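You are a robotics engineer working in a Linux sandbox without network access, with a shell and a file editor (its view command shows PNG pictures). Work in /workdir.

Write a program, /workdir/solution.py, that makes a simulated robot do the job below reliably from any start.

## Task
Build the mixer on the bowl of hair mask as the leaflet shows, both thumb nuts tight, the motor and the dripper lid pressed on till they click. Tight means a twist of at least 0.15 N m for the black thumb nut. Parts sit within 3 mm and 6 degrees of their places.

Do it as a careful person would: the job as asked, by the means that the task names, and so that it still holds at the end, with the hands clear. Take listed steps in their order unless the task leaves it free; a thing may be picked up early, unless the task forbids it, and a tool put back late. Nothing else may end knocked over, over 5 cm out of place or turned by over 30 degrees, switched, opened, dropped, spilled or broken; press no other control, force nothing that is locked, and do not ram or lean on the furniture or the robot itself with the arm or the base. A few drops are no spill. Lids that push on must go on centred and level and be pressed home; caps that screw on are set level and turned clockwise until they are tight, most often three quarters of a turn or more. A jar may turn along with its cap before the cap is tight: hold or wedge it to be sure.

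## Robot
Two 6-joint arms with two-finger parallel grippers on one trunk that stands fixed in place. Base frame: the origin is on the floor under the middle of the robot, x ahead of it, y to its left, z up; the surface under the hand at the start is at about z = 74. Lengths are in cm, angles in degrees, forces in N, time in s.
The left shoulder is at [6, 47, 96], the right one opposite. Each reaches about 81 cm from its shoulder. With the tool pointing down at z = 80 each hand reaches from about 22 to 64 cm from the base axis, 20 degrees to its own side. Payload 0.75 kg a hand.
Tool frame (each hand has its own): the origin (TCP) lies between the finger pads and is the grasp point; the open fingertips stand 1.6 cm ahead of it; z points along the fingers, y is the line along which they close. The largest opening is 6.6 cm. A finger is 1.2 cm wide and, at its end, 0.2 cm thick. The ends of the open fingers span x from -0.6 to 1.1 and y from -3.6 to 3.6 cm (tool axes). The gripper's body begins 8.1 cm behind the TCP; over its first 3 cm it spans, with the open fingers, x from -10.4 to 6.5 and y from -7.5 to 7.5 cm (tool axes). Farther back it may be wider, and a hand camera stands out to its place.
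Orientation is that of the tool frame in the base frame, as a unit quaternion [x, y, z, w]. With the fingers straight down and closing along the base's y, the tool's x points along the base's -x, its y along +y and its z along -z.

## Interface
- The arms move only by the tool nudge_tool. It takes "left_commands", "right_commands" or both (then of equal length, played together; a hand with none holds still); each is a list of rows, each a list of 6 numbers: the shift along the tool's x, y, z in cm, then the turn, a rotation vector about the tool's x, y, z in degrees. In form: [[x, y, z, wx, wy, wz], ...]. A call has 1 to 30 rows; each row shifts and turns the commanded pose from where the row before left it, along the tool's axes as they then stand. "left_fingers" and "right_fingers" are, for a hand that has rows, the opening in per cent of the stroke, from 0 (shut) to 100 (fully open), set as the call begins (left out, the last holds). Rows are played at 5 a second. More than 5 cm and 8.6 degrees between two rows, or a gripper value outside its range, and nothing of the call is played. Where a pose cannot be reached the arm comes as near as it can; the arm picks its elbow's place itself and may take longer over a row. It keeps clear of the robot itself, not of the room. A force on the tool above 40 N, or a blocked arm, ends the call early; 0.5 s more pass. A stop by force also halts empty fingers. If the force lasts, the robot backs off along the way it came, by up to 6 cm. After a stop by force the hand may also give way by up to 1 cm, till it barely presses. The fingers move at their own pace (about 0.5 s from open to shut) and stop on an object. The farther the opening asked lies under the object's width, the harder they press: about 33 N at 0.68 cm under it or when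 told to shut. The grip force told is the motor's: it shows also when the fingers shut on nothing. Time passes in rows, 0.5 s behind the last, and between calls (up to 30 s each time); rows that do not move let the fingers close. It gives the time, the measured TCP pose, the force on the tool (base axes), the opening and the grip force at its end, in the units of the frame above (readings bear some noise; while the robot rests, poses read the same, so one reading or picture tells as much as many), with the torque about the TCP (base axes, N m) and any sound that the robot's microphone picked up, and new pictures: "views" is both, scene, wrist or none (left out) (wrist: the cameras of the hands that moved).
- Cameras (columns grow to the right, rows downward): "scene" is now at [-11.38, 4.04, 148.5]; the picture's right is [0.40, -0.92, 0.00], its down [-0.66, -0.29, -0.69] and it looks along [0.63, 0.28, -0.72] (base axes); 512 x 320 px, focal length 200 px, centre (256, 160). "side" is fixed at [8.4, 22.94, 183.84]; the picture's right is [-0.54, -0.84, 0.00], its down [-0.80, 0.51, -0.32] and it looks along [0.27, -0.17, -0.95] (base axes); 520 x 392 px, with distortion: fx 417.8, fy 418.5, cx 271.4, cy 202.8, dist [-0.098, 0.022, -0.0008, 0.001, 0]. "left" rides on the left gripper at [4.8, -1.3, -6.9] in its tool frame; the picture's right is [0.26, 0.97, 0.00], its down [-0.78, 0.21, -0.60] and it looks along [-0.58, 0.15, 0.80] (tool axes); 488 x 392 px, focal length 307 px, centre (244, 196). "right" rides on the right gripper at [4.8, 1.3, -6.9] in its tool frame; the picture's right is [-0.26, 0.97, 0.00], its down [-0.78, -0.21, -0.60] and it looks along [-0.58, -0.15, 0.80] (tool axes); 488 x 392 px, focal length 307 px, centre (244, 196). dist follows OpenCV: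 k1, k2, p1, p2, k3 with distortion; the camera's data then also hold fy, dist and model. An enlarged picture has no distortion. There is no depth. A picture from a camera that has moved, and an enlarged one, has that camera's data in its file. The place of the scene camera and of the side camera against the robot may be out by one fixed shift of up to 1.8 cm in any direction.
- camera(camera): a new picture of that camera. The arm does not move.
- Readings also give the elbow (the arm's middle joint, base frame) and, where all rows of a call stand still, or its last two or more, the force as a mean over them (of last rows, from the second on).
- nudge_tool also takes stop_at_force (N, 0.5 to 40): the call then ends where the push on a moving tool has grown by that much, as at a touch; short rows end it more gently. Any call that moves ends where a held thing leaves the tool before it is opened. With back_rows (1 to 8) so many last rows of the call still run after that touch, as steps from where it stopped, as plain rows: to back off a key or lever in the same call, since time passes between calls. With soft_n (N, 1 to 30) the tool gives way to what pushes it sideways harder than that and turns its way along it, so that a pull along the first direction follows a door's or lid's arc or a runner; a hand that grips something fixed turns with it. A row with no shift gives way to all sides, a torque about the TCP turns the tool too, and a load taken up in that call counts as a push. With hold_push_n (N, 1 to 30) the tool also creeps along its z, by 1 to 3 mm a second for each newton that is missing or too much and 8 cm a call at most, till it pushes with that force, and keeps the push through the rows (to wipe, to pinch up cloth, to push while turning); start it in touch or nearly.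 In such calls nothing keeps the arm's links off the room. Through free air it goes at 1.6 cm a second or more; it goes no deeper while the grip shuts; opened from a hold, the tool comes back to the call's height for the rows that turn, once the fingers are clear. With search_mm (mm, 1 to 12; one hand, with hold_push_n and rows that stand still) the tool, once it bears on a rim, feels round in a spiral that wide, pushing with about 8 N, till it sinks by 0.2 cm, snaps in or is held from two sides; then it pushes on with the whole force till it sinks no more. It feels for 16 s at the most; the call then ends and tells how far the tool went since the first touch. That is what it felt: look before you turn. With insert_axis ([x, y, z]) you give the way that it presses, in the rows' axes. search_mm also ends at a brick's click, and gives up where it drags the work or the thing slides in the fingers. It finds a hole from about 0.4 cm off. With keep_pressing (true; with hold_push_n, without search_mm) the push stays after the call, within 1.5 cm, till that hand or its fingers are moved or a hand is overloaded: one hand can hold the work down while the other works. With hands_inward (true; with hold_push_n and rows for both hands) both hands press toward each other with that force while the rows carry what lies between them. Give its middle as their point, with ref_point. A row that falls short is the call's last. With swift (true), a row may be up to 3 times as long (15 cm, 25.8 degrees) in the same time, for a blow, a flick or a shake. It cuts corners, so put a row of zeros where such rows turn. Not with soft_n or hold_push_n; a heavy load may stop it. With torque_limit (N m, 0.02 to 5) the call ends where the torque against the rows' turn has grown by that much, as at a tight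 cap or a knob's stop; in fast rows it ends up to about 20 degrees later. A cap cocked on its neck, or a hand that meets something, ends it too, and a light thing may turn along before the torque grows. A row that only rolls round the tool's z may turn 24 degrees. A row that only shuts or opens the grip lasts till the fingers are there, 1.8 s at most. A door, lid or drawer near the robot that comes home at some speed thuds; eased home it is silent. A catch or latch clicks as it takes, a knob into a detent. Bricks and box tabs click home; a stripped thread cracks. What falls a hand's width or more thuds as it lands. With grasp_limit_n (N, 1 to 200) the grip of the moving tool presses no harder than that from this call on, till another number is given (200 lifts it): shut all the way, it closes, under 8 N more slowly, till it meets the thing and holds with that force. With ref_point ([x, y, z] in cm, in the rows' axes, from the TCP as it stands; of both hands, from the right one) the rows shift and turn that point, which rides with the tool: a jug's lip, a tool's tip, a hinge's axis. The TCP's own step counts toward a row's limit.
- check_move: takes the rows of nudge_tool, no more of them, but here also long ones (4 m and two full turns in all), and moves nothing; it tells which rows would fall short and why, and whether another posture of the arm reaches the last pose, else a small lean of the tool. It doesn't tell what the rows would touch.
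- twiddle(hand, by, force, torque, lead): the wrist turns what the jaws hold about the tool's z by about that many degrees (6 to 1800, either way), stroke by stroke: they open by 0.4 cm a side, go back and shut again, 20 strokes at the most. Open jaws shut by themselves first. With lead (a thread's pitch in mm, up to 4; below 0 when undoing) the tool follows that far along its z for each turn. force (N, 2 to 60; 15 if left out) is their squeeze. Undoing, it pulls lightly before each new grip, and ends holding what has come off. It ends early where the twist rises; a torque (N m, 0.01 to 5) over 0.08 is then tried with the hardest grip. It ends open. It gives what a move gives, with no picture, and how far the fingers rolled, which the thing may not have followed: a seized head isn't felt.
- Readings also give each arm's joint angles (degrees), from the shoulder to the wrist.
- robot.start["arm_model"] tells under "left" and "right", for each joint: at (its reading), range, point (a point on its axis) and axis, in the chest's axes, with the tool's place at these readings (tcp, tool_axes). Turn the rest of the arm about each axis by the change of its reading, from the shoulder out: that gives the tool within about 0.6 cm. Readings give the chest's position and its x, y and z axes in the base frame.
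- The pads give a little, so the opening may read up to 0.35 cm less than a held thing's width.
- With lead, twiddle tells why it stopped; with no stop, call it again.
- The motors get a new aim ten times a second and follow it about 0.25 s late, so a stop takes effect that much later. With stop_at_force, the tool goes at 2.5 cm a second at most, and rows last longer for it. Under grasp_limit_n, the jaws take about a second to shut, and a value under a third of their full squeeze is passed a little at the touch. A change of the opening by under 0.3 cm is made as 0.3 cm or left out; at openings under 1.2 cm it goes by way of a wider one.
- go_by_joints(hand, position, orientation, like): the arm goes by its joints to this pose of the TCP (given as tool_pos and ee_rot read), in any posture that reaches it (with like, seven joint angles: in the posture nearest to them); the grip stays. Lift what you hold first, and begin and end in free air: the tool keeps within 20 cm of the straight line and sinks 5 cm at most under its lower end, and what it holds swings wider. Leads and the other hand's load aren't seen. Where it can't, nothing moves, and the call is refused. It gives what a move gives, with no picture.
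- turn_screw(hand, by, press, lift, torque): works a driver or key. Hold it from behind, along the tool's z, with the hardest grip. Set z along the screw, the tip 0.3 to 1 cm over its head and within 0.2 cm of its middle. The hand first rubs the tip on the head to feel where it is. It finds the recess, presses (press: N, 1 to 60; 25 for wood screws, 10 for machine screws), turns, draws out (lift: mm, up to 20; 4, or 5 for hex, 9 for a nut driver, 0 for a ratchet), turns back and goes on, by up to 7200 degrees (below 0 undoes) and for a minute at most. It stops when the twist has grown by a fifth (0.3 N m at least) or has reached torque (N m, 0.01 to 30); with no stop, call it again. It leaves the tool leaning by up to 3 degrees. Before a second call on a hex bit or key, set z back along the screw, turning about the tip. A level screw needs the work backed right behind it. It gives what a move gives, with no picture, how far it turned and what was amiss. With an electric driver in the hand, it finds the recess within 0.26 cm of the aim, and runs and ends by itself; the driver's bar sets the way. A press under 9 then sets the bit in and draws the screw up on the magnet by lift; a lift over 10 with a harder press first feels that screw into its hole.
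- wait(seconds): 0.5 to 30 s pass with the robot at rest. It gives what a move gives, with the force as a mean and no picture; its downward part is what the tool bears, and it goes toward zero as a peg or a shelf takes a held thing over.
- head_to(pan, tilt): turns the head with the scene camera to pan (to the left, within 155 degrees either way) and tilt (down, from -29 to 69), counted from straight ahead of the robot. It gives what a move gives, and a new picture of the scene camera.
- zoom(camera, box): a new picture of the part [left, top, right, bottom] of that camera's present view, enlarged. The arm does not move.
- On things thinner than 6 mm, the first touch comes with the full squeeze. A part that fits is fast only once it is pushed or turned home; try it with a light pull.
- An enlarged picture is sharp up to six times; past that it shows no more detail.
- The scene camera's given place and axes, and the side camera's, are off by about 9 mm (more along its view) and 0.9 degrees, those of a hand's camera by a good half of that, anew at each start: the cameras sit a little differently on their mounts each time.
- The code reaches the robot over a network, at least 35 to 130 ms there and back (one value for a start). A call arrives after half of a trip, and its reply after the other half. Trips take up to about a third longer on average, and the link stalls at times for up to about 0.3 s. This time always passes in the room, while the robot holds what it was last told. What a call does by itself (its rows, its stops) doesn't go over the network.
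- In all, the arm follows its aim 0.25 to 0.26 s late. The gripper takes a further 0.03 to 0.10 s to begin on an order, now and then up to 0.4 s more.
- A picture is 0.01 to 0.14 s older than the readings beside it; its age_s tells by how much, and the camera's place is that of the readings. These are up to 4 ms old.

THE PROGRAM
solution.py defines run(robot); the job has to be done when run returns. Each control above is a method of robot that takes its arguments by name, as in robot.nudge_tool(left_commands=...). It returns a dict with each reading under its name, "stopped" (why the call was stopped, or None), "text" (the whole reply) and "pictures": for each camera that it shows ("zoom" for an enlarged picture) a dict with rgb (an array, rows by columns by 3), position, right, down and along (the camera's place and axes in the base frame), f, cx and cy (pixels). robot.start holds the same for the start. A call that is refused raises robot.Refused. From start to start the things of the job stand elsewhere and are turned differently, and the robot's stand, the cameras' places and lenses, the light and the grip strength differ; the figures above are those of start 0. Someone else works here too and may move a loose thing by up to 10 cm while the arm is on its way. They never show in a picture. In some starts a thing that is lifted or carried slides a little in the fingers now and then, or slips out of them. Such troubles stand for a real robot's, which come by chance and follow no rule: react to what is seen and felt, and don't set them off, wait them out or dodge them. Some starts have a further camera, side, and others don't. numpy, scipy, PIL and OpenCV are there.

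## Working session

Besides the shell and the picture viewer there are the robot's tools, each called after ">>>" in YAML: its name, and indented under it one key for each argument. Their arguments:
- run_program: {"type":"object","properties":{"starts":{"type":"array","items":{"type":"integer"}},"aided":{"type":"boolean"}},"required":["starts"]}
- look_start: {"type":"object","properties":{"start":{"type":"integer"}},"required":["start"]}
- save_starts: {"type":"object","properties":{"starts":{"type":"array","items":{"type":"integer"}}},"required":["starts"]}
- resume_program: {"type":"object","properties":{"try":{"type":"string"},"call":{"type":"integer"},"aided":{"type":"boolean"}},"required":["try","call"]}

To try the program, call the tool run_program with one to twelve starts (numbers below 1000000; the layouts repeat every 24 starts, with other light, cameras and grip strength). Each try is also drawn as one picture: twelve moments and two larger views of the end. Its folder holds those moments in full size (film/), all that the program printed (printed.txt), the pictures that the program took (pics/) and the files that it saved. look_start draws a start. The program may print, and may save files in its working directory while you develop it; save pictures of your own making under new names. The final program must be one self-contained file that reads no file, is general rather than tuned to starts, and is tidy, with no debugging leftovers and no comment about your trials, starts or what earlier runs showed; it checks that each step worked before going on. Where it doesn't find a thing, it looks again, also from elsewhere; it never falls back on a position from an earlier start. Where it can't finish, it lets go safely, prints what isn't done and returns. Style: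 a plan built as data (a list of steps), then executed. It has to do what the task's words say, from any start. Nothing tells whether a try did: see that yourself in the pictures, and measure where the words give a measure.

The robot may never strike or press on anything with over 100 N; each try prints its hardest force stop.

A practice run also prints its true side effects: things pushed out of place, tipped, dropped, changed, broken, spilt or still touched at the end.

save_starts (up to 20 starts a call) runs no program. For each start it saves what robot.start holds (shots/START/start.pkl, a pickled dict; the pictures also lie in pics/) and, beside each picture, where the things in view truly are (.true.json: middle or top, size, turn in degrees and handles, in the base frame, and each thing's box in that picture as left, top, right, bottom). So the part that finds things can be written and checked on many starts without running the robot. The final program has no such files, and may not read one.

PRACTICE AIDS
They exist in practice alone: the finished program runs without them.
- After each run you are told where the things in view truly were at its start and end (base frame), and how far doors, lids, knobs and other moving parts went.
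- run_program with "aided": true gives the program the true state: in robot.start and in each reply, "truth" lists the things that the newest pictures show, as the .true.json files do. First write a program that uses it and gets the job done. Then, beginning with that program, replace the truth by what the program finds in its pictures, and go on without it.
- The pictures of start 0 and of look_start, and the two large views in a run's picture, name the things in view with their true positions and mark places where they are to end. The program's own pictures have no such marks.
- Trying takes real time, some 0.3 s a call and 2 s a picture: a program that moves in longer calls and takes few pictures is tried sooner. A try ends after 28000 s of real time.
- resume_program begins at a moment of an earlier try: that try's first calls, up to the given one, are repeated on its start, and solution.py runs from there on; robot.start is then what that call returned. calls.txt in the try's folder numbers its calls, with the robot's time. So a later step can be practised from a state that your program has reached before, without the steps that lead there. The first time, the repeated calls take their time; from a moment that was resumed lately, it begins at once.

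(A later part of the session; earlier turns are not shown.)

```bash
cd /workdir && cat src/k_fit.py
```

```text
# ---------------------------------------------------------------- fitting a part

PROBES = np.vstack([ring(0.12, 4, 45), ring(0.22, 8), ring(0.34, 8, 22)])
STEP_DOWN = 0.45
PLAINLY = 0.3       # the score of a match that leaves no doubt
THREAD = 0.72       # how far above its seat a nut takes the thread
PITCH = 0.1
NUT_DEPTH = TIP + 0.6
NUT_GAP = 3.4
SWING = 156.0       # how far the hand rolls to either side in a stroke
SNUG = 0.12         # readings of the twist (N m), which hold some friction too
TIGHT = 0.25
WELL_TIGHT = 0.33


def seat_error(thing, seat):
    """How far a part is from a frame in the room: sideways, upward and in angle."""
    miss = inverse(seat) @ thing.frame
    return length(miss[:2, 3]), float(miss[2, 3]), max(tilt_of(miss), abs(yaw_of(miss)) * thing.kind.keyed)


def check_seat(bench, arm, thing, proud=0.0):
    """Makes sure that a part sits where it belongs, or at most so much higher."""
    def sits():
        aside, above, angle = seat_error(thing, thing.parent.frame @ thing.seat)
        return aside < 0.35 and above < proud + 0.3 and angle < 6

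    bench.look(arm, thing.parent)
    if (bench.look(arm, thing) or 0) < PLAINLY or not sits():
        bench.inspect(arm, thing, 2, PLAINLY)
        if not sits():
            raise Mishap(f"the {thing.kind.name} does not sit right")


class Descent:
    """The way of a held part down on to its seat."""

    def __init__(self, bench, arm, step, base, seat):
        self.bench, self.arm, self.step, self.base, self.seat = bench, arm, step, base, seat
        self.thing, self.aside = arm.load, np.zeros(2)

    def __enter__(self):
        self.bench.park(self.arm.mate)
        self.bench.travel(self.arm, self.arm.solve(self.tool(self.step.entry + 2)))
        return self

    def __exit__(self, *_):
        """A part that is still in the hand is drawn straight up and clear."""
        if self.arm.load and self.height < self.step.entry + 0.5:
            self.arm.glide(shift(z=self.step.entry + 1.2 - self.height) @ self.arm.frame, 0.2, free=False)

    def tool(self, height):
        place = self.base.frame @ self.seat @ shift(z=height)
        if self.step.guide:
            shaft = self.bench.fitted[self.step.guide].frame
            top = carry(shaft, (0, 0, min(carry(inverse(shaft), place[:3, 3])[2], BEATER.shape.hull[:, 2].max())))
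            place = shift(*(top - place[:3, 3])[:2] * np.clip((height - 0.6) / (self.step.entry - 1.2), 0, 1)) @ place
        return shift(*self.aside) @ place @ inverse(self.thing.local)

    @property
    def height(self):
        return seat_error(self.thing, self.base.frame @ self.seat)[1]

    def hover(self, height, within=0.04):
        self.arm.glide(self.tool(height))
        self.arm.settle(self.tool(height), self.thing.local[:3, 3], within)

    def line_up(self):
        bench, arm = self.bench, self.arm
        self.hover(self.step.entry + 2.0, 0.1)
        check_load(bench, arm)
        if bench.look(arm, self.base, bench.kin(self.base)) == 0:
            raise Lost(self.base)
        if np.isinf(strain(arm.solve(self.tool(0)))) or length(difference(self.tool(self.step.entry + 2.0), arm.frame)[:3]) > 2:
            raise Mishap(f"the {self.thing.kind.name} is not over its place")
        self.hover(self.step.entry + 0.3)

    def sink(self, height):
        """Goes down toward a height, and tells whether the way was free."""
        stopped = self.arm.glide(self.tool(height), 0.15, free=False)
        return not stopped and self.height - height < (0.25 if self.arm.push > 5.5 else 0.8)

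    def feel_down(self, end=0.0):
        """Lowers the part step by step. Where it is held up, lifts it a little and tries again a hair to the side."""
        probes, aim = list(PROBES), self.height
        while self.height > end + 0.15:
            aim = max(min(aim, self.height) - STEP_DOWN, min(end - 0.2, aim - 0.15))
            if not self.sink(aim):
                aim = self.height
                if aim < max(end + 0.28, self.step.slides):
                    break
                self.arm.glide(self.tool(aim + 0.3), 0.3, free=False)
                if not probes:
                    raise Mishap(f"the {self.thing.kind.name} does not go on")
                self.aside = probes.pop(0)
                self.arm.settle(self.tool(aim + 0.2), self.thing.local[:3, 3], 0.04, 2)

    def check_entered(self, play):
        """Makes sure that the part has found its way, and has not just given way in the fingers."""
        check_load(self.bench, self.arm)
        self.bench.look(self.arm, self.base, self.bench.kin(self.base))
        aside, _, angle = seat_error(self.thing, self.base.frame @ self.seat)
        if aside > play or angle > 12:
            raise Mishap(f"the {self.thing.kind.name} has missed its place")

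    def release(self):
        self.arm.glide(self.tool(self.height), 0.2, free=False)
        height = self.height
        let_go(self.arm, parent=self.base)
        self.thing.local = shift(z=-max(height, 0) * 0.7 - min(height, 0)) @ self.thing.local
        self.thing.loosen((0, 0, 0.4 * max(height, 0)), 0)
        self.arm.glide(self.arm.frame @ shift(z=-BACK), 0.4, free=False)


def lay(descent):
    descent.line_up()
    if descent.step.slides:
        descent.feel_down(descent.step.entry - 1.5)
        descent.check_entered(0.5)
    descent.feel_down()
    descent.sink(max(descent.height - 0.55, -0.25))
    descent.release()


def press_till_click(arm, tool, point, forces):
    """Presses down harder and harder, unless the fingers slip. Tells whether a click was heard."""
    def clicked():
        return "snap" in arm.heard or "click" in arm.heard

    for force in forces:
        if clicked() or arm.frame[2, 3] < tool[2, 3] - 0.6 or arm.press(tool, -UP, force, point):
            break
    return clicked()


def snap_on(descent):
    arm, thing = descent.arm, descent.thing
    descent.line_up()
    arm.heard = ""
    descent.feel_down(0.12)
    thing.clicked = press_till_click(arm, descent.tool(0.1), thing.local[:3, 3], (10, 15, 19, 23, 26, 29))
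    descent.release()


def press_home(bench, step):
    """Presses a part that has not clicked yet with the fingertips, from above."""
    thing = bench.fitted[step.base]
    if not thing.clicked:
        bench.inspect(bench.left, thing)
        gap, top = thing.kind.face
        holds = np.array([shift(0.34 + 0.5 * np.sign(pitch), 0, TIP + 0.3) @ turn(1, 180 + pitch) @ shift(z=-top) @ SPINS
                          for pitch in (0, 12, -12, 24, -24)])
        arm, hold, width = easiest(bench, thing, Grips(holds, np.full(5, gap - 2 * LEEWAY), np.array([0, 0.3, 0.3, 0.8, 0.8])))
        reach_for(bench, arm, thing, hold, width)
        arm.heard, tool = "", arm.frame @ shift(z=0.3)
        thing.clicked = press_till_click(arm, tool, (0, 0, TIP), (8, 20, 26, 30, 33, 36, 40, 45))
        arm.glide(tool @ shift(z=-BACK), 0.3, free=False)
        check_seat(bench, arm, thing)
        if not thing.clicked:
            raise Mishap(f"no click of the {thing.kind.name} was heard")


def holds_nut(arm):
    return 1.6 < arm.gap < 2.5


def tighten(arm):
    """Bears down and turns on in small steps while the twist grows. Gives the greatest mean of two readings in a row."""
    last, twists = 0.0, [0.0]
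    while arm.rolled < SWING + 8 and twists[-1] < WELL_TIGHT and (len(twists) < 7 or max(twists[-4:]) > max(twists[:-4]) + 0.03):
        onward = linkage(arm.mirror, arm.aim)[-1] @ shift(z=np.clip((11 - arm.push) / 35, -0.1, 0.2)) @ turn(2, 3)
        if arm.send([postures(arm.mirror, onward)], rest=4) or not holds_nut(arm):
            break
        twists.append((last + arm.twist) / 2)
        last = arm.twist
    return max(twists)


def over_nut(arm, nut, height):
    """The posture in which the hand takes a nut on its stud, rolled back for a stroke."""
    joints = arm.solve(nut.parent.frame @ nut.seat @ shift(z=height + NUT_DEPTH) @ turn(1, 180))
    return np.r_[joints[:5], -arm.mirror * SWING]


def stroke(arm, tool, height, snug=False):
    """Turns a nut as far as the wrist goes, or till it resists. Gives its new height and the twist."""
    arm.press(tool, -UP, 7, PAD)
    twist = tighten(arm) if snug else 0.0
    for _ in range(12):
        if twist < SNUG and holds_nut(arm) and arm.rolled < SWING - 5:
            stopped = arm.roll(SWING - arm.rolled, 24 if height > 0.3 else 7, torque_limit=0.1)
            twist = tighten(arm) if holds_nut(arm) and (stopped or arm.twist > SNUG) else 0.0
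    return max(height - PITCH * (arm.rolled + SWING) / 360, 0), twist


def leave_nut(arm, nut, height):
    nut.local = nut.seat @ shift(z=height)
    arm.follow([np.r_[over_nut(arm, nut, height)[:5], arm.joints[5]]], 0.3, 2, False, gap=NUT_GAP)


def start_nut(descent):
    """Sets a nut on its stud, gives it a first turn, and lets go only if it is seen to be on the stud."""
    arm, nut = descent.arm, descent.thing
    descent.seat = descent.seat @ turn(2, SWING + arm.rolled)
    arm.roll(-SWING - arm.rolled)
    descent.line_up()
    descent.sink(THREAD - 0.1)
    height, _ = stroke(arm, descent.tool(THREAD), THREAD)
    descent.check_entered(0.22)
    arm.load = None
    nut.attach(descent.base, nut.seat, doubt((0.1, 0.1, 0.3), 2.0))
    leave_nut(arm, nut, height)
    withdraw(arm, NUT_GAP)


def tighten_nut(bench, step):
    """Runs a nut down its stud stroke by stroke, and turns it tight."""
    nut, twist, enough = bench.fitted[step.base], 0.0, TIGHT
    arm = min(bench.arms, key=lambda arm: strain(over_nut(arm, nut, BACK)))
    bench.park(arm.mate)
    bench.travel(arm, over_nut(arm, nut, BACK), NUT_GAP)
    bench.look(arm, nut.parent, bench.all(COVER))
    if not bench.look(arm, nut):
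        bench.inspect(arm, nut)
        bench.travel(arm, over_nut(arm, nut, BACK), NUT_GAP)
    height = float(np.clip((nut.local - nut.seat)[2, 3], 0, THREAD))
    arm.glide(arm.tool_at(over_nut(arm, nut, height)), 0.3)
    for _ in range(14):
        tool = arm.tool_at(over_nut(arm, nut, height))
        arm.settle(tool, PAD, 0.08, 2)
        arm.fingers(0)
        if not holds_nut(arm):
            break
        height, twist = stroke(arm, tool, height, twist >= SNUG or height < 0.1)
        leave_nut(arm, nut, height)
        if twist >= enough:
            break
        enough = max(enough - 0.015 * (twist >= SNUG), 0.2)
        arm.roll(-SWING - arm.rolled)
    withdraw(arm, NUT_GAP)
    nut.loosen((0.02, 0.02, 0.3), 0.1)
    nut.parent.loosen((0.1, 0.1, 0.01), (0.1, 0.1, 4))
    check_seat(bench, arm, nut)
    if twist < enough:
        raise Mishap("the thumb nut does not get tight")


def lid_askew(bench):
    """How far the lid is turned on the bowl. The bowl's own turn shows in the beaters' hubs, through the glass."""
    bowl, lid, arm = bench.bowl, bench.fitted["lid"], bench.left
    bench.inspect(arm, bench.fitted["cover"])
    slip = np.zeros(Belief.SIZE)
    slip[bowl.slot][5], slip[lid.slot][5] = 2.5, -2.5
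    bench.belief.cov += np.outer(slip, slip)
    for _ in bench.tour(arm, carry(bowl.frame, 3 * UP), 26, 2, 22):
        bench.look(arm, lid, [bench.fitted["cover"]])
        view = bench.snap(arm, bench.all(BEATER))
        for beater in bench.all(BEATER):
            beater.attach(bowl, shift(*beater.seat[:3, 3]) @ turn(2, yaw_of(beater.local)), doubt(0.02, (2, 2, 30)))
            bench.measure(arm.camera, view, beater, 0.28)
    return yaw_of(inverse(lid.seat) @ lid.local)


def square_lid(bench, step):
    """Tightening drags the lid round on the bowl; takes what stands on it and turns it back."""
    lid, handle = bench.fitted["lid"], bench.fitted[step.base]
    for attempt in range(4):
        if abs(lid_askew(bench)) < (2.5 if handle.kind is COVER and attempt < 2 else 4):
            return
        if attempt < 3:
            arm, hold, width = easiest(bench, handle, grips_of(handle.kind))
            reach_for(bench, arm, handle, hold, width)
            arm.fingers(0)
            goal = bench.bowl.frame @ lid.seat @ inverse(lid.frame) @ arm.frame
            arm.glide(goal, 0.1, free=False)
            arm.glide(goal)
            withdraw(arm, opening(width))
            lid.attach(bench.bowl, lid.seat, doubt((0.15, 0.15, 0.05), (0.3, 0.3, 3.0)))
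    raise Mishap("the lid stays askew")
```

```bash
cd /workdir && cat src/j_hands.py src/m_job.py
```

```text
# ---------------------------------------------------------------- taking, passing and setting down

MEETING_POINTS = ((32, -6, 102), (36, -12, 100), (28, 0, 106), (36, -4, 110))


def unspun(thing, like):
    """The thing's frame, turned about its own axis to lie like another frame, unless its turn matters."""
    return thing.frame if thing.kind.keyed else thing.frame @ turn(2, yaw_of(inverse(thing.frame) @ like))


def close_on(arm, thing, width):
    arm.fingers(0)
    if not width - 0.55 < arm.gap < width + 0.12:
        withdraw(arm, opening(width))
        thing.loosen(0.5, 8)
        raise Mishap(f"the fingers did not get the {thing.kind.name}")
    take_on(arm, thing, width)


def take_on(arm, thing, width, centred=True):
    """Notes that a thing rides with the hand from now on. The pads centre a round stretch."""
    local = inverse(arm.frame) @ thing.frame
    handle = carry(local, (*thing.kind.handle, 0))
    between = handle + local[:3, 2] * ((PAD - handle) @ local[:3, 2])
    thing.attach(arm, shift(0, -between[1] * centred) @ local, np.zeros((6, 6)))
    arm.load, arm.width = thing, width
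    thing.stir(0.12, 3.0)


def check_load(bench, arm):
    """Makes sure that the hand still has its part, and finds how it lies there."""
    thing = arm.load
    if arm.gap < 0.2:
        let_go(arm, STROKE)
        raise Lost(thing)
    if not bench.look(arm, thing):
        raise Mishap(f"the {thing.kind.name} can't be made out in the hand")


def let_go(arm, gap=None, parent=None):
    """Opens the fingers; the thing stays where it is."""
    thing, frame = arm.load, arm.load.frame
    arm.fingers(opening(arm.width) if gap is None else gap)
    arm.load = None
    thing.attach(parent, frame if parent is None else inverse(parent.frame) @ frame, doubt(0.15, 3.0))


def reach_for(bench, arm, thing, hold, width):
    """Brings the open fingers round a thing."""
    planned = thing.frame

    def goal(back=0.0):
        return unspun(thing, planned) @ inverse(hold) @ shift(z=-back)

    bench.park(arm.mate)
    bench.travel(arm, arm.solve(goal(BACK)), opening(width))
    if not bench.look(arm, thing):
        raise Lost(thing)
    postures = arm.solve(np.array([goal(1.8), goal()]))
    moved = length(difference(thing.frame, planned, thing.kind.shape.centre)[:3])
    if moved > 1.5 or np.isinf(strain(postures)).any() or bench.clearance(arm, postures, without=[thing]).min() < 0:
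        raise Mishap(f"the {thing.kind.name} lies otherwise than it seemed")
    arm.glide(goal(1.8))
    arm.settle(goal(1.5), within=0.08)
    arm.glide(goal(), 0.3, free=False)


def withdraw(arm, gap):
    arm.fingers(gap)
    arm.glide(arm.frame @ shift(z=-BACK), 0.4, free=False)


def pick(bench, arm, thing, hold, width, lift):
    thing.failed_grips.append(thing.frame @ inverse(hold))
    reach_for(bench, arm, thing, hold, width)
    close_on(arm, thing, width)
    thing.failed_grips.pop()
    arm.glide(shift(z=lift) @ arm.frame, 0.4, free=False)
    check_load(bench, arm)


def stage(bench, arm, frame):
    """Sets the held part down."""
    thing = arm.load
    bench.park(arm.mate)
    bench.travel(arm, arm.solve(shift(z=LIFT) @ frame @ inverse(thing.local)))
    check_load(bench, arm)
    tool = frame @ inverse(thing.local)
    arm.settle(shift(z=0.7) @ tool, within=0.1)
    arm.glide(shift(z=-0.15) @ tool, 0.2, free=False)
    let_go(arm)
    thing.attach(None, frame, doubt((0.3, 0.3, 0.05), (1.0, 1.0, 5.0)))
    arm.glide(arm.frame @ shift(z=-BACK), free=False)


def put_down(bench, arm):
    """Lays a part on a free place, if possible in a way in which it rests, and takes it as missing."""
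    thing, kind = arm.load, arm.load.kind
    rests = np.concatenate([frames[::1 + len(frames) // 12] for frames in resting_frames(kind)[not kind.stands:]])
    rests = rests[:, None] @ SPINS[:1 if kind.keyed else None]
    bottom = min(carry(frame, shape.hull)[:, 2].min() for shape, frame in (thing.body, arm.body))
    hanging = SPINS[:, None] @ shift(*-thing.centre[:2], 0.4 - bottom) @ thing.frame
    frames = np.concatenate([rests.reshape(-1, 1, 4, 4), hanging])
    extra = np.r_[np.degrees(np.arccos(np.clip(rests[..., 2, 2], -1, 1))).ravel() / 60, np.full(len(hanging), 20)]
    radius = 0.7 * kind.shape.radius
    spots = free_spots(bench, thing, Kind("room", Shape(rod((0, 0, 0), UP, radius, None))), 6)
    costs = [reach_costs(bench, arm, thing, thing.local @ inverse(frames), np.full(len(frames), arm.width), spot, LIFT)[:, 0] + extra + rank / 2
             for rank, spot in enumerate(spots)]
    if not spots or np.isinf(np.min(costs)):
        raise Mishap(f"there is no place to lay the {kind.name} down")
    spot, way = cheapest(costs)
    tool = spots[spot] @ frames[way, 0] @ inverse(thing.local)
    bench.park(arm.mate)
    bench.travel(arm, arm.solve(shift(z=LIFT) @ tool))
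    arm.glide(tool, 0.2, free=False)
    let_go(arm)
    thing.missing = True
    arm.glide(arm.frame @ shift(z=-BACK), free=False)


def lift_nearer(bench, thing, arm, hold, width):
    """Takes a part with a rough grip, and lays it on a free place."""
    thing.failed_grips.append(thing.frame @ inverse(hold))
    reach_for(bench, arm, thing, hold, width)
    arm.fingers(0)
    if arm.gap > 0.1:
        take_on(arm, thing, width, False)
        thing.stir(0.3, 8.0)
        arm.glide(shift(z=LIFT) @ arm.frame, 0.4, free=False)
        bench.look(arm, thing)
        put_down(bench, arm)
    else:
        withdraw(arm, opening(width))
        thing.missing = True
    search(bench, thing)


def meeting(bench, giver, options):
    """Postures in which the two hands can meet, for the first of the taker's holds that allows it."""
    taker, thing = giver.mate, giver.load
    turns = np.array([turn(2, heading) @ turn(1, 180 - tilt) @ turn(2, roll) for tilt in (15, 40, 65, 90, 115)
                      for heading in giver.mirror * np.arange(30, 151, 30) for roll in range(0, 360, 30)])
    tools = np.concatenate([shift(*(point - carry(frame @ thing.local, thing.kind.shape.centre))) @ frame[None]
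                            for point in MEETING_POINTS for frame in turns])
    for hold, width in options:
        others = tools @ thing.local @ inverse(hold)
        mine, theirs = giver.solve(np.array([tools, tools @ shift(z=-5)])), taker.solve(np.array([others, others @ shift(z=-5)]))
        facing = np.maximum(0.5 - taker.mirror * others[:, 1, 2], 0) + np.maximum(0.5 - giver.mirror * tools[:, 1, 2], 0)
        cost = strain(mine).max(0) + strain(theirs).max(0) + 3 * facing
        cost += (np.abs(mine[0] - mine[1]).max(1) / 25) ** 2 + (np.abs(theirs[0] - theirs[1]).max(1) / 25) ** 2
        for k in np.argsort(cost)[:30]:
            balls = np.vstack([spread_balls(tools[k], hand_balls(STROKE)), spread_balls(others[k] @ shift(z=-5), hand_balls(STROKE))])
            if cost[k] < 4 and room_for(balls, bench.bodies(), 3.0) > 2.5:
                return mine[0, k], hold, width
    raise Mishap(f"the hands find no way to pass the {thing.kind.name}")


def hand_over(bench, giver, options):
    taker, thing = giver.mate, giver.load
    joints, hold, width = meeting(bench, giver, options)
    bench.travel(giver, joints)
    planned = thing.frame

    def goal(back=0.0):
        return unspun(thing, planned) @ inverse(hold) @ shift(z=-back)

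    bench.travel(taker, taker.solve(goal(5)), width + AJAR)
    check_load(bench, giver)
    for back in (2.5, 1.2):
        bench.measure(taker.camera, bench.snap(taker, [thing]), thing)
        taker.glide(goal(back))
    taker.settle(goal(1.2), within=0.06)
    taker.glide(goal(), 0.3, free=False)
    close_on(taker, thing, width)
    giver.load = None
    giver.fingers(giver.width + AJAR)
    giver.glide(giver.frame @ shift(z=-5), 0.3, free=False)
    check_load(bench, taker)
    bench.park(giver)


# ---------------------------------------------------------------- the job


def stud_strain(bench, frame):
    """How awkward it is to turn the nuts, were the bowl at this frame."""
    tools = np.array([[frame @ shift(*xy, z) @ turn(1, 180) for z in (15, 19.5)] for xy in STUDS])
    return np.min([strain(arm.solve(tools) * (1, 1, 1, 1, 1, 0)).max(1) for arm in bench.arms], 0).max()


def draw_bowl_near(bench, step):
    """Where the hands can't get straight over the nuts, draws the bowl nearer by its rim."""
    bowl = bench.bowl
    for _ in range(3):
        if stud_strain(bench, bowl.frame) < 0.4:
            return
        bench.inspect(bench.left, bowl)
        others = [t.body for t in bench.things if t.root is not bowl]
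        wall = np.array([(*xy, z, 0.3) for radius, z in ((6.1, 0.4), (6.5, 2.5), (7, 5), (7.5, 8.5)) for xy in ring(radius, 48)])
        options = []
        for way in (shift(x, y) for x in np.arange(-20, 0.1, 1.0) for y in np.arange(-10, 14.1, 1.0)):
            if (way @ bowl.frame)[0, 3] > 37 and stud_strain(bench, shift(0.7, -0.7) @ way @ bowl.frame) < 0.3:
                sweep = np.array([shift(*share * way[:3, 3]) @ bowl.frame for share in (0.25, 0.5, 0.75, 1)])
                room = room_for(spread_balls(sweep, wall), others, 2.0).min()
                options += [(length(way[:3, 3]) - 1.5 * room, way)] * bool(room > 0.3)
        if not options:
            raise Mishap("there is no room to draw the bowl nearer")
        way = min(options, key=lambda option: option[0])[1]
        side = turn(2, np.degrees(np.arctan2(way[1, 3], way[0, 3])) - yaw_of(bowl.frame)) @ shift(7.5, 0, 8.4)
        holds = inverse(np.array([side @ turn(1, 180 + lean) @ turn(2, np.array([90, -90])) for lean in (6, 13, 20)]))
        onward = reach_costs(bench, bench.left, bowl, holds, np.full(3, 1.2), way @ bowl.frame, 1.0)
        arm, hold, width = easiest(bench, bowl, Grips(holds, np.full(3, 1.2), np.array([0, 0.4, 1.0])), onward)
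        reach_for(bench, arm, bowl, hold, width)
        arm.fingers(0)
        start = arm.frame
        arm.glide(way @ start, 0.12, free=False)
        bowl.local = shift(*(arm.frame - start)[:2, 3]) @ bowl.local
        bowl.loosen((0.5, 0.5, 0.01), (0.01, 0.01, 8))
        arm.relax()
        withdraw(arm, opening(width))
        bench.inspect(arm, bowl, 2)
    if stud_strain(bench, bowl.frame) >= 0.4:
        raise Mishap("the bowl stays too far away")


def hook_nearer(bench, thing):
    """Puts the drip pin into the hole of a part that no hand gets at, and slides the part to a better place."""
    pin, corners = bench.all(PIN)[0], carry(thing.frame, thing.kind.shape.hull)
    seat = inverse(thing.frame) @ shift(*thing.centre[:2], corners[:, 2].min() + 0.5)
    with bring(bench, pin, Step("hook", None, seats=(seat,), entry=np.ptp(corners[:, 2]) - 0.5, slant=70), thing) as descent:
        arm = descent.arm
        way = slide_way(bench, arm, thing, descent.tool(0))
        descent.line_up()
        descent.feel_down()
        start = arm.frame
        arm.glide(way @ start, 0.15, free=False)
        thing.local = shift(*(arm.frame - start)[:2, 3]) @ thing.local
        thing.stir(0.3, 20.0)
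    put_down(bench, arm)


def fetch_nearer(bench, thing):
    """Gets a part that no good grip reaches to where the hands have more choice."""
    holed = thing.kind in (NUT, BUSH, ORANGE, BLUE, CAP, DRIPPER) and abs(wrap(tilt_of(thing.frame), 180)) < 12
    try:
        grip = rough_grip(bench, thing)
    except Mishap:
        if not holed:
            raise
        grip = None
    if holed and (grip is None or len(thing.failed_grips) % 3 == 2):
        hook_nearer(bench, thing)
    else:
        lift_nearer(bench, thing, *grip)


def bring(bench, thing, step, base):
    """Takes a part from where it lies to the hand that can fit it. Gives the descent that is left to do."""
    if thing.missing:
        search(bench, thing)
    ways = Ways(bench, thing, step, base)
    for _ in range(8):
        arm = next((arm for arm in bench.arms if arm.load), None)
        if arm is None:
            arm = bench.left if thing.centre[1] > 3 else bench.right
            bench.park(arm.mate)
            if thing.parent is None:
                identify(bench, arm, thing)
            else:
                bench.inspect(arm, thing, 2)
            lift = max(thing.kind.lift, step.entry + 0.5 if thing.parent else 0)
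            grip = ways.first_grip(lift)
            if grip is None:
                fetch_nearer(bench, thing)
                continue
            arm, hold, width = grip
            pick(bench, arm, thing, hold, width, lift)
        move, target = ways.next_move(arm)
        if move == "fit":
            return Descent(bench, arm, step, base, target)
        {"stage": stage, "pass": hand_over}[move](bench, arm, target)
    raise Mishap(f"the {thing.kind.name} does not get to its place")


def mount(bench, step):
    """Fetches a part and puts it on its seat."""
    spare = [thing for thing in bench.all(step.kind) if thing not in bench.fitted.values()]
    thing = min(spare, key=lambda t: (t.parent is None, t.missing, t.tries, length(t.centre - bench.bowl.centre)))
    thing.tries += 1
    if not any(arm.load for arm in bench.arms):
        bench.park(bench.right)
        bench.inspect(bench.left, bench.fitted[step.base])
    with bring(bench, thing, step, bench.fitted[step.base]) as descent:
        thing.seat = descent.seat
        step.finish(descent)
    check_seat(bench, descent.arm, thing, step.proud)
    bench.fitted[step.name] = thing
    if step.kind is LID and thing.seat[0, 0] < 0:
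        bench.fitted["beater 1"], bench.fitted["beater 2"] = bench.fitted["beater 2"], bench.fitted["beater 1"]


@dataclass
class Step:
    name: str
    action: object
    base: str = "bowl"    # the fitted part that carries the new one, or that the step works on
    kind: Kind = None
    seats: tuple = ()     # the new part's frame in its base's; either one where there are two
    entry: float = 0.0    # how far above its seat it first may touch
    finish: object = lay
    proud: float = 0.0    # how far above its seat it may stay for now
    slant: float = 110    # the greatest angle between the hand and the part's axis
    guide: str = ""       # the shaft that it slides down on
    slides: float = 0.0   # from how far above its seat it slides home by itself
    tries: int = 8
    vital: bool = True    # the work can't go on without it


PLAN = [
    Step("survey of the bench", survey, tries=3),
    Step("bowl within reach", draw_bowl_near, tries=1, vital=False),
    *[Step(f"beater {n}", mount, "bowl", BEATER, (shift(*xy, 1.3),), 2.5) for n, xy in enumerate(SHAFTS, 1)],
    Step("bowl within reach, with the beaters out of its way", draw_bowl_near, tries=3, vital=False),
    Step("lid", mount, "bowl", LID, (shift(z=9.3), shift(z=9.3) @ turn(2, 180)), 3.8),
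    *[Step(f"bush {n}", mount, "lid", BUSH, (shift(*xy, -0.49),), 3.0, guide=f"beater {n}") for n, xy in enumerate(SHAFTS, 1)],
    *[Step(f"orange gear {n}", mount, "lid", ORANGE, (shift(*xy, 0.91),), 1.6, guide=f"beater {n}") for n, xy in enumerate(SHAFTS, 1)],
    Step("blue gear", mount, "lid", BLUE, (shift(*DRIVE, 0.9),), 2.4),
    Step("cover", mount, "lid", COVER, (shift(),), 4.2, proud=0.1),
    Step("thumb nut 1", mount, "lid", NUT, (shift(*STUDS[0], 3.26),), 0.9, start_nut, THREAD, 5),
    Step("thumb nut 1 tight", tighten_nut, "thumb nut 1", tries=4),
    Step("thumb nut 2", mount, "lid", NUT, (shift(*STUDS[1], 3.26),), 0.9, start_nut, THREAD, 5),
    Step("thumb nut 2 tight", tighten_nut, "thumb nut 2", tries=4),
    Step("thumb nut 1 still tight", tighten_nut, "thumb nut 1", tries=3, vital=False),
    Step("lid square on the bowl", square_lid, "cover", tries=2, vital=False),
    Step("motor", mount, "cover", MOTOR, (shift(*DRIVE, 3.26),), 1.6, snap_on, 0.2, 50),
    Step("motor clicked", press_home, "motor", tries=2, vital=False),
    Step("dripper", mount, "lid", DRIPPER, (shift(*SPOUT, -1.2),), 1.2),
    Step("dripper lid", mount, "dripper", CAP, (shift(z=5.7),), 0.5, snap_on, 0.2, 50),
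    Step("dripper lid clicked", press_home, "dripper lid", tries=2, vital=False),
    Step("drip pin", mount, "dripper lid", PIN, (shift(z=1.5 - 5.52),), 5.6, slant=95, slides=3.3),
    Step("lid still square", square_lid, "motor", tries=2, vital=False),
]


def lose(bench, thing):
    """Gives a thing up as missing, unless fitted parts ride on it that would hide it. A clicked lid goes with its dripper."""
    capped = [cap for cap in bench.all(CAP) if cap.clicked and cap in bench.fitted.values()]
    thing = thing.parent if thing in capped else thing
    if all(t.parent is not thing or t.kind is BEATER or t in capped for t in bench.fitted.values()):
        for rider in bench.things:
            if rider.parent is thing and rider not in bench.fitted.values():
                lose(bench, rider)
        fallen = shift(z=TABLE_Z - carry(thing.frame, thing.kind.shape.hull)[:, 2].min()) @ thing.frame
        thing.false_places.append(fallen[:2, 3])
        thing.attach(None, fallen, doubt(1.0, 10.0))
        thing.missing = True
        for name in [name for name, fitted in bench.fitted.items() if fitted is thing is not bench.bowl]:
            del bench.fitted[name]
            bench.done.discard(name)


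def back_off(bench, arm):
    """Takes a hand out of a tight place, upward or backward."""
    for _ in range(2):
        ways = np.array([arm.joints, arm.raised(arm.joints, 4), arm.solve(arm.frame @ shift(z=-4))])
        halves = bench.clearance(arm, (ways + arm.joints) / 2, limit=1.5)
        room = np.where(np.isfinite(strain(ways)), bench.clearance(arm, ways, limit=1.5) + halves, -np.inf)
        if room.argmax():
            arm.follow([ways[room.argmax()]], 0.3, free=False)


def recover(bench, mishap, start_anew):
    """Gets the hands clear after a mishap, and finds again what was lost."""
    for arm in sorted(bench.arms, key=lambda arm: bool(arm.load)):
        thing = arm.load
        if thing:
            arm.fingers(0)
            if arm.gap < 0.2:
                let_go(arm, opening(arm.width))
                lose(bench, thing)
        back_off(bench, arm)
    for arm in bench.arms:
        if arm.load and start_anew:
            with suppress(Mishap):
                put_down(bench, arm)
    lost = mishap.thing if isinstance(mishap, Lost) and mishap.thing.parent not in bench.arms else None
    if lost and lost.root is not bench.bowl:
        lose(bench, lost)
    if lost or start_anew or any(thing.missing for thing in bench.things):
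        view = overlook(bench)
        if not follow_bowl(bench, view) and lost and not lost.missing:
            lose(bench, lost)
        review(bench, bench.head, view)
    if bench.bowl.missing:
        search(bench, bench.bowl)


def execute(bench, plan):
    """Works through the plan, always at the first step that isn't done. Gives the names of the steps that failed."""
    setbacks, passed_over = Counter(), []
    while todo := [step for step in plan if step.name not in bench.done and step.name not in passed_over]:
        step = todo[0]
        try:
            for arm in bench.arms:
                if arm.load and arm.load.kind is not step.kind:
                    put_down(bench, arm)
            step.action(bench, step)
            bench.done.add(step.name)
        except (Mishap, bench.robot.Refused) as mishap:
            print(f"{step.name}: {mishap}")
            setbacks[step.name] += 1
            with suppress(Mishap, bench.robot.Refused):
                recover(bench, mishap, setbacks[step.name] % 3 == 0)
            if setbacks[step.name] >= step.tries:
                if step.vital:
                    break
                passed_over.append(step.name)
    return [step.name for step in plan if step.name not in bench.done]


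def run(robot):
    bench = Bench(robot)
    undone = execute(bench, PLAN)
    for arm in bench.arms:
        with suppress(Mishap, robot.Refused):
            if arm.load:
                put_down(bench, arm)
            bench.park(arm)
    print("Not done: " + ", ".join(undone) if undone else "The mixer is built.")
```

```bash
cd /workdir && cat src/i_ways.py src/g_grips.py
```

```text
# ---------------------------------------------------------------- ways to bring a part to its seat

BACK = 3.5          # how far the open hand stands back from a part before and after it holds it
LIFT = 3.0
PASS_COST = 4.5
STAGE_COST = 6.0


def reach_costs(bench, arm, thing, holds, widths, frame, rise, care=0.2, room_cost=pinch_cost):
    """What it costs to take or leave a part at a frame with each of the holds; infinite where it can't be done.

    An arm that is nearly straight moves in jerks; care tells how much that matters."""
    tools = frame @ inverse(holds)
    postures = arm.solve(np.array([tools, shift(z=rise) @ tools, tools @ shift(z=-BACK)]))
    cost = np.where(np.abs(postures - postures[0]).max((0, -1)) < 40, strain(postures).max(0), np.inf)
    cost += care * (np.maximum(44 - postures[..., 2].min(0), 0) / 2.5) ** 2
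    for failed in thing.failed_grips:
        cost += 3 * np.maximum(1 - np.linalg.norm((tools - failed) * (1, 1, 1, 0.2), axis=(-1, -2)), 0)
    bodies, within = bench.bodies(thing), np.isfinite(cost)
    cost[within] += pinch_cost(room_for(arm.limb_balls(postures[0][within])[:, 7:], bodies, 1.5), 0.5) - 0.2
    for width in np.unique(widths):
        open_hand, shut_hand = hand_balls(opening(width)), hand_balls(round(width, 1))
        places = np.argwhere(np.isfinite(cost) & (widths == width)[:, None])
        for first in range(0, len(places), 150):
            some = tuple(places[first:first + 150].T)
            there, room = tools[some], np.ones(len(some[0]))
            for moved, hand in ((there, open_hand), (there, shut_hand), (there @ shift(z=-BACK / 2), open_hand),
                                (there @ shift(z=-BACK), open_hand), (shift(z=rise / 2) @ there, shut_hand)):
                free = room > 0.1
                room[free] = np.minimum(room[free], room_for(spread_balls(moved[free], hand), bodies))
            cost[some] += room_cost(room)
    return cost


def easiest(bench, thing, grips, onward=0.0):
    """The arm, the hold and the width with which a hand gets to a thing most easily."""
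    costs = np.array([reach_costs(bench, arm, thing, grips.holds, grips.width, thing.frame, 1.0) for arm in bench.arms])
    costs += grips.cost[:, None] + onward
    if np.isinf(costs.min()):
        raise Mishap(f"no way to get at the {thing.kind.name}")
    side, grip, spin = cheapest(costs)
    return bench.arms[side], grips.holds[grip, spin], grips.width[grip]


def centred_grips(kind, holds):
    """Those of the holds in which the pads, once centred on the whole part or on its wall, meet faces that would not slip out."""
    found = []
    for hold, window in product(holds, (0.7, STROKE)):
        points = carry(hold, skin_of(kind))
        points = points[np.abs(points[:, 1]) < window]
        inner, outer = (points[between_pads(points, margin), 1] for margin in (0.2, -0.2))
        if len(inner) > 15 and np.ptp(outer) - np.ptp(inner) < 0.15 and np.ptp(outer) < min(window * 1.5, STROKE - 1):
            hold, width = shift(0, -(outer.max() + outer.min()) / 2) @ hold, np.ceil(5 * np.ptp(outer)) / 5
            open_hand = spread_balls(inverse(hold) @ [shift(), shift(z=-1.5)], hand_balls(opening(width)))
            room = room_for(open_hand, [(kind.shape, shift())]).min()
            found += [([hold], width, 15 * (np.ptp(outer) - np.ptp(inner)) + 100 / len(inner) + pinch_cost(room))] * bool(room > 0.1)
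    if not found:
        raise Mishap(f"the {kind.name} is out of reach")
    return Grips(*map(np.array, zip(*found)))


def rough_grip(bench, thing):
    """The arm, the hold and the width of some grip on a thing that lies awkwardly, by drawing lots and improving on the best."""
    shape, random = thing.kind.shape, np.random.default_rng(len(thing.failed_grips))
    heading, tilt, roll = random.uniform((0, -70, -30), (360, 70, 30), (150000, 3)).T
    tools = turn(2, heading) @ turn(1, 180 + tilt) @ turn(2, roll)
    spots = shape.centre + shape.half * random.uniform(-0.9, 0.9, (len(tools), 3))
    tools[:, :3, 3] = carry(thing.frame, spots) - tools[:, :3, :3] @ PAD
    holds = inverse(tools[np.isfinite(np.min([strain(arm.solve(tools)) for arm in bench.arms], 0))][:8000]) @ thing.frame
    for spread in (1.0, 1.0, 0.7, 0.5, 0.3):
        grips = centred_grips(thing.kind, holds)
        costs = [reach_costs(bench, arm, thing, grips.holds, grips.width, thing.frame, 1.0, 0.2, lambda room: 10 * np.maximum(0.6 - room, 0))
                 for arm in bench.arms]
        best = grips.holds[np.argsort(np.min(costs, (0, 2)) + grips.cost)[:20], 0]
        holds = np.vstack([best, [nudged(hold, spread * random.normal(0, (0.3, 0.3, 0.3, 4, 4, 4)), PAD) for hold in best for _ in range(80)]])
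    return easiest(bench, thing, centred_grips(thing.kind, holds))


def free_spots(bench, thing, kind, count=4):
    """Level places within both arms' reach and away from the bench's edge, where a kind of part can stand for a while."""
    shape, spots = kind.shape, []
    known = np.vstack([carry(frame, body.hull)[:, :2] for body, frame in (t.body for t in bench.boards + [bench.bowl])])
    planes = ConvexHull(known).equations
    foot = np.c_[shape.hull[:, :2] * (1 + 0.6 / shape.half[0]), np.zeros(len(shape.hull))][::1 + len(shape.hull) // 60]
    others = [t.screen for t in bench.things if t is not thing]
    for x, y, yaw in product(np.arange(24, 58, 1.5), np.arange(-20, 21, 1.5), range(0, 360, 45) if kind.keyed else (0,)):
        far, inward = max(length(arm.foot[:2, 3] - (x, y)) for arm in bench.arms), -(planes @ (x, y, 1)).max()
        frame = shift(x, y) @ turn(2, yaw) @ shift(*-shape.centre[:2])
        if far < 68 and inward > 0.5 * shape.half[0]:
            on = bench.over_board(carry(frame, foot)) > 0
            if on.all() or not on.any():
                frame[2, 3] = BOARD_Z if on.any() else TABLE_Z
                balls = spread_balls(frame, filling_of(kind))
                room = room_for(np.c_[balls[:, :2], np.maximum(balls[:, 2], BOARD_Z + 1.8), balls[:, 3]], others, 4.0)
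                if room > 1.0:
                    spots.append((far - 1.5 * room - (0.7 if thing.kind.stands else 2.0) * min(inward, 6), frame))
    chosen = []
    for _, frame in sorted(spots, key=lambda spot: spot[0]):
        if all(length(difference(frame, other) * (1, 1, 1, 0, 0, 0.04)) > 4 for other in chosen):
            chosen.append(frame)
    return chosen[:count]


def slide_way(bench, arm, thing, tool):
    """The level shift by which the tool, with what it holds, best slides a part to where good grips reach it."""
    grips, balls, options = grips_of(thing.kind), spread_balls(thing.frame, filling_of(thing.kind)), []
    balls[:, 2] = np.maximum(balls[:, 2], lowest(balls) + 0.75)
    level, others = bench.over_board(thing.centre[None])[0] > 0, [t.body for t in bench.things if t not in (thing, arm.load)]
    for way in np.vstack([ring(far, 36) for far in (3, 6, 9, 12, 15)]):
        shifts = np.array([shift(*share * way) for share in np.linspace(0.1, 1, 10)])
        postures = arm.solve(shifts @ tool)
        if np.isfinite(strain(postures)).all() and ((bench.over_board((shifts @ np.r_[thing.centre, 1])[:, :3]) > 0) == level).all():
            if room_for(spread_balls(shifts, balls), others).min() > 0 and bench.clearance(arm, postures, without=[thing]).min() > 0.1:
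                options.append((length((shifts[-1] @ thing.frame - arm.foot)[:2, 3]), shifts[-1]))
    ways = [way for _, way in sorted(options, key=lambda option: option[0])[:12]]
    costs = [min(reach_costs(bench, hand, thing, grips.holds, grips.width, way @ thing.frame, LIFT).min() for hand in bench.arms) for way in ways]
    if not ways:
        raise Mishap(f"there is no room to slide the {thing.kind.name} nearer")
    return ways[np.argmin(costs)]


class Ways:
    """For each arm and grip, the cost of the rest of a part's way: straight to its seat, by the other hand, or by a stop on the bench."""

    def __init__(self, bench, thing, step, base):
        self.bench, self.thing, self.step, self.base, self.grips = bench, thing, step, base, grips_of(thing.kind)
        self.rest = {arm: self.seat_costs(arm, self.grips.holds, self.grips.width).min((0, 2)) for arm in bench.arms}
        self.spots = None

    def costs_at(self, arm, frame, holds=None, lift=LIFT):
        widths = self.grips.width if holds is None else np.array([arm.width])
        return reach_costs(self.bench, arm, self.thing, self.grips.holds if holds is None else holds, widths, frame, lift)

    def seat_costs(self, arm, holds, widths):
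        base, slant = self.base.frame, np.degrees(np.arccos(np.clip(-holds[:, :1, 2, 2], -1, 1)))
        usable = slant[:, 0] < self.step.slant
        costs = np.full((len(self.step.seats),) + holds.shape[:2], np.inf)
        for cost, seat in zip(costs, self.step.seats):
            if usable.any():
                cost[usable] = reach_costs(self.bench, arm, self.thing, holds[usable], widths[usable], base @ seat, self.step.entry + 2, 1.0)
        stretch = length((base @ self.step.seats[0] - arm.foot)[:2, 3])
        return costs + 2 * (slant / max(self.step.slant, 30)) ** 2 + (max(stretch - 66, 0) / 6) ** 2

    def widen(self):
        """Takes in the ways that need more than one grip."""
        if self.spots is None:
            arms, passes = self.bench.arms, passes_of(self.thing.kind)
            frames = free_spots(self.bench, self.thing, self.thing.kind) if self.thing.kind.stands else []
            stops = [{arm: self.costs_at(arm, frame).min(1) for arm in arms} for frame in frames]
            for _ in range(3):
                onward = [STAGE_COST + min((stop[arm] + self.grips.cost + self.rest[arm]).min() for arm in arms) for stop in stops]
                for arm in arms:
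                    passed = PASS_COST + (passes + self.grips.cost + self.rest[arm.mate]).min(1)
                    self.rest[arm] = np.min([self.rest[arm], passed, *[stop[arm] + rest for stop, rest in zip(stops, onward)]], 0)
            self.spots = list(zip(frames, onward))

    def first_grip(self, lift):
        """The arm, the hold and the width with which to take the part from where it is, if there are any."""
        taking = [self.costs_at(arm, self.thing.frame, lift=lift) + self.grips.cost[:, None] for arm in self.bench.arms]
        for _ in range(2):
            costs = np.array([cost + self.rest[arm][:, None] for cost, arm in zip(taking, self.bench.arms)])
            if costs.min() > PASS_COST + 3:
                self.widen()
        side, grip, spin = cheapest(costs)
        return (self.bench.arms[side], self.grips.holds[grip, spin], self.grips.width[grip]) if np.isfinite(costs.min()) else None

    def next_move(self, arm):
        """What the arm that holds the part does next: ("fit", seat), ("stage", frame) or ("pass", holds and widths)."""
        spins = turn(2, np.arange(0, 360, 360 if self.thing.kind.keyed else 5))
        holds = (self.thing.local @ spins)[None]
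        costs = self.seat_costs(arm, holds, np.array([arm.width]))[:, 0]
        seat, spin = cheapest(costs)
        moves = [(costs.min(), "fit", self.step.seats[seat] @ spins[spin].T)]
        if costs.min() > PASS_COST + 3:
            self.widen()
            for frame, onward in self.spots:
                costs = self.costs_at(arm, frame, holds)[0]
                moves.append((costs.min() + onward, "stage", frame @ spins[costs.argmin()].T))
            if not self.thing.kind.keyed:
                costs = pinch_cost(room_to_pass(self.grips, self.thing.local, arm.width, 2))
                costs += (self.grips.cost + self.rest[arm.mate])[:, None]
                best = [np.unravel_index(k, costs.shape) for k in np.argsort(costs, None)[:8] if np.isfinite(costs.flat[k])]
                moves.append((costs.min() + PASS_COST, "pass", [(self.grips.holds[k, 2 * s], self.grips.width[k]) for k, s in best]))
        cost, *move = min(moves, key=lambda option: option[0])
        if np.isinf(cost):
            raise Mishap(f"no way to bring the {self.thing.kind.name} to its place")
        if move[0] == "pass":
            alike = (self.grips.width == arm.width) & (self.grips.holds[:, 0, :3, 2] @ self.thing.local[:3, 2] > 0.97)
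            self.rest[arm][alike] = np.maximum(self.rest[arm][alike], cost) + PASS_COST
        return move


# ---------------------------------------------------------------- ways to hold a part

SPINS = turn(2, np.arange(0, 360, 15))
LEEWAY = 0.5   # between each open finger and the part
AJAR = 0.7     # how far the fingers open where two hands meet


def spread_balls(frames, balls):
    """The balls as each of the frames carries them."""
    middles = balls[:, :3] @ np.swapaxes(frames[..., :3, :3], -1, -2) + frames[..., None, :3, 3]
    return np.concatenate([middles, np.broadcast_to(balls[:, 3:], middles.shape[:-1] + (1,))], -1)


def lowest(balls):
    return (balls[..., 2] - balls[..., 3]).min(-1)


@cache
def filling_of(kind):
    """Balls that fill a part, for keeping it clear of things while it is carried."""
    shape, size = kind.shape, max(kind.shape.radius / 6, 0.5)
    grid = np.array(list(product(*[fill(c - h, c + h, 0.7 * size) for c, h in zip(shape.centre, shape.half)])))
    inside = grid[shape.distance(grid) < 0.5 * size]
    return np.c_[inside, np.full(len(inside), 0.7 * size)]


@cache
def skin_of(kind):
    """Points all over the surface of a part."""
    shape = kind.shape
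    points = shape.centre + (shape.half + 0.03) * np.random.default_rng(0).uniform(-1, 1, (150000, 3))
    return points[np.abs(shape.distance(points)) < 0.03][:2500]


def room_for(balls, bodies, limit=1.0):
    """For each set of balls, its least distance from the bodies, up to a limit."""
    flat = balls.reshape(-1, 4)
    gap = np.full(len(flat), limit)
    if len(flat):
        low, high = flat[:, :3].min(0) - 6, flat[:, :3].max(0) + 6
        for shape, frame in bodies:
            centre = carry(frame, shape.centre)
            if (centre + shape.radius > low).all() and (centre - shape.radius < high).all():
                local = carry(inverse(frame), flat[:, :3])
                near = (np.abs(local - shape.centre) - shape.half).max(1) < flat[:, 3] + limit
                if near.any():
                    gap[near] = np.minimum(gap[near], shape.distance(local[near]) - flat[near, 3])
    return gap.reshape(balls.shape[:-1]).min(-1)


def opening(width):
    return round(min(width + 2 * LEEWAY, STROKE), 1)


def between_pads(points, margin=0.0):
    """Which points, in the tool's frame, lie between the pads and so far within their edges."""
    x, back = points[..., 0], TIP - points[..., 2]
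    return (back > 0.05 + margin) & (back < 1.8 - margin) & (x > margin - 0.12 - 0.36 * back) & (x < 0.8 - margin + 0.2 * back)


def bite(holds, handle, low, high):
    """How long a piece of a band lies between the pads."""
    axis = np.array([(*handle, height, 0) for height in np.linspace(low, high, 60)])
    return (high - low) * between_pads(spread_balls(holds, axis)).mean(-1)


@dataclass
class Grips:
    """All ways to hold a kind of part: holds[k, s] is the part's frame in the tool's, for grip k at spin s."""

    holds: np.ndarray
    width: np.ndarray
    cost: np.ndarray


def holds_on(kind, band, pitch, spin):
    """A few good holds on one band of a part at one pitch, each with the length that it grasps."""
    radius, low, high = band
    long = high - low > 2.5
    heights = np.linspace(low + 0.8, high - 0.8, 3) if long else np.linspace(low + 0.2, high - 0.2, 5)
    across = 0.0 if kind is NUT and pitch == 0 else 0.3
    holds = np.array([shift(across, 0, depth) @ turn(1, 180 + pitch) @ spin @ shift(-kind.handle[0], -kind.handle[1], -height)
                      for height in heights for depth in ((0.7,) if long or kind.keyed else (0.7, 0.9, 1.1, 1.3))])
    grasped, body = bite(holds, kind.handle, low, high), [(kind.shape, shift())]
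    shut = spread_balls(inverse(holds), hand_balls(round(2 * radius + 0.4, 1)))
    wide = spread_balls(inverse(holds)[:, None] @ [shift(), shift(z=-1.5)], hand_balls(opening(2 * radius)))
    good = (grasped > 0.42) & (room_for(shut, body) > 0.15) & (room_for(wide, body).min(1) > 0.15)
    holds, grasped = holds[good], grasped[good]
    if long or not good.any():
        return zip(holds, grasped)
    tips = (inverse(holds) @ (0.35, 0, TIP, 1))[:, 2]
    shallow = tips * np.cos(np.radians(pitch))
    best = [(grasped + 0.01 * shallow).argmax(), (np.minimum(grasped, 0.6) + 0.1 * shallow).argmax(), tips.argmax(), tips.argmin()]
    best = list(set(best[:1 if kind.keyed else 4 if 45 < abs(pitch) < 135 else 2] + [shallow.argmax()] * (not kind.keyed)))
    return zip(holds[best], grasped[best])


@cache
def grips_of(kind):
    found = []
    pitches, spins = (range(-60, 61, 15), SPINS) if kind.keyed else (range(-165, 181, 15), SPINS[:1])
    for band, pitch, spin in product(kind.bands, pitches, spins):
        for hold, grasped in holds_on(kind, band, pitch, spin):
            lever = carry(hold, kind.shape.centre) - PAD
            cost = 1.0 / grasped + kind.heft * length(lever) + 0.15 * abs(lever[0]) * kind.keyed + kind.bands.index(band)
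            found.append(([hold] if kind.keyed else hold @ SPINS, 2 * band[0], cost))
    return Grips(*map(np.array, zip(*found)))


def room_to_pass(grips, hold, width, stride):
    """For each grip and every so many of its spins, how well a second hand clears the one that has the part."""
    tools = hold @ inverse(grips.holds[:, ::stride])
    room = np.where(tools[..., 2, 2] < 0.05, 0.8, 0)
    for other, (mine, theirs) in product(np.unique(grips.width), ((0, 0), (0, AJAR), (AJAR, 0))):
        free = (room > 0.1) & (grips.width == other)[:, None]
        balls = spread_balls(tools[free], hand_balls(round(other + theirs, 1)))
        room[free] = np.minimum(room[free], room_for(balls, [(hand_shape(round(width + mine, 1)), shift())], 0.8))
    return room


def pinch_cost(room, least=0.1):
    return np.where(room > least, 0.3 / np.maximum(room, least), np.inf)


@cache
def passes_of(kind):
    """The cost of passing a part from each grip to each other grip."""
    grips = grips_of(kind)
    if kind.keyed:
        return np.full((len(grips.width),) * 2, np.inf)
    return np.array([pinch_cost(room_to_pass(grips, holds[0], width, 6).max(1), 0.2) for holds, width in zip(grips.holds, grips.width)])
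```

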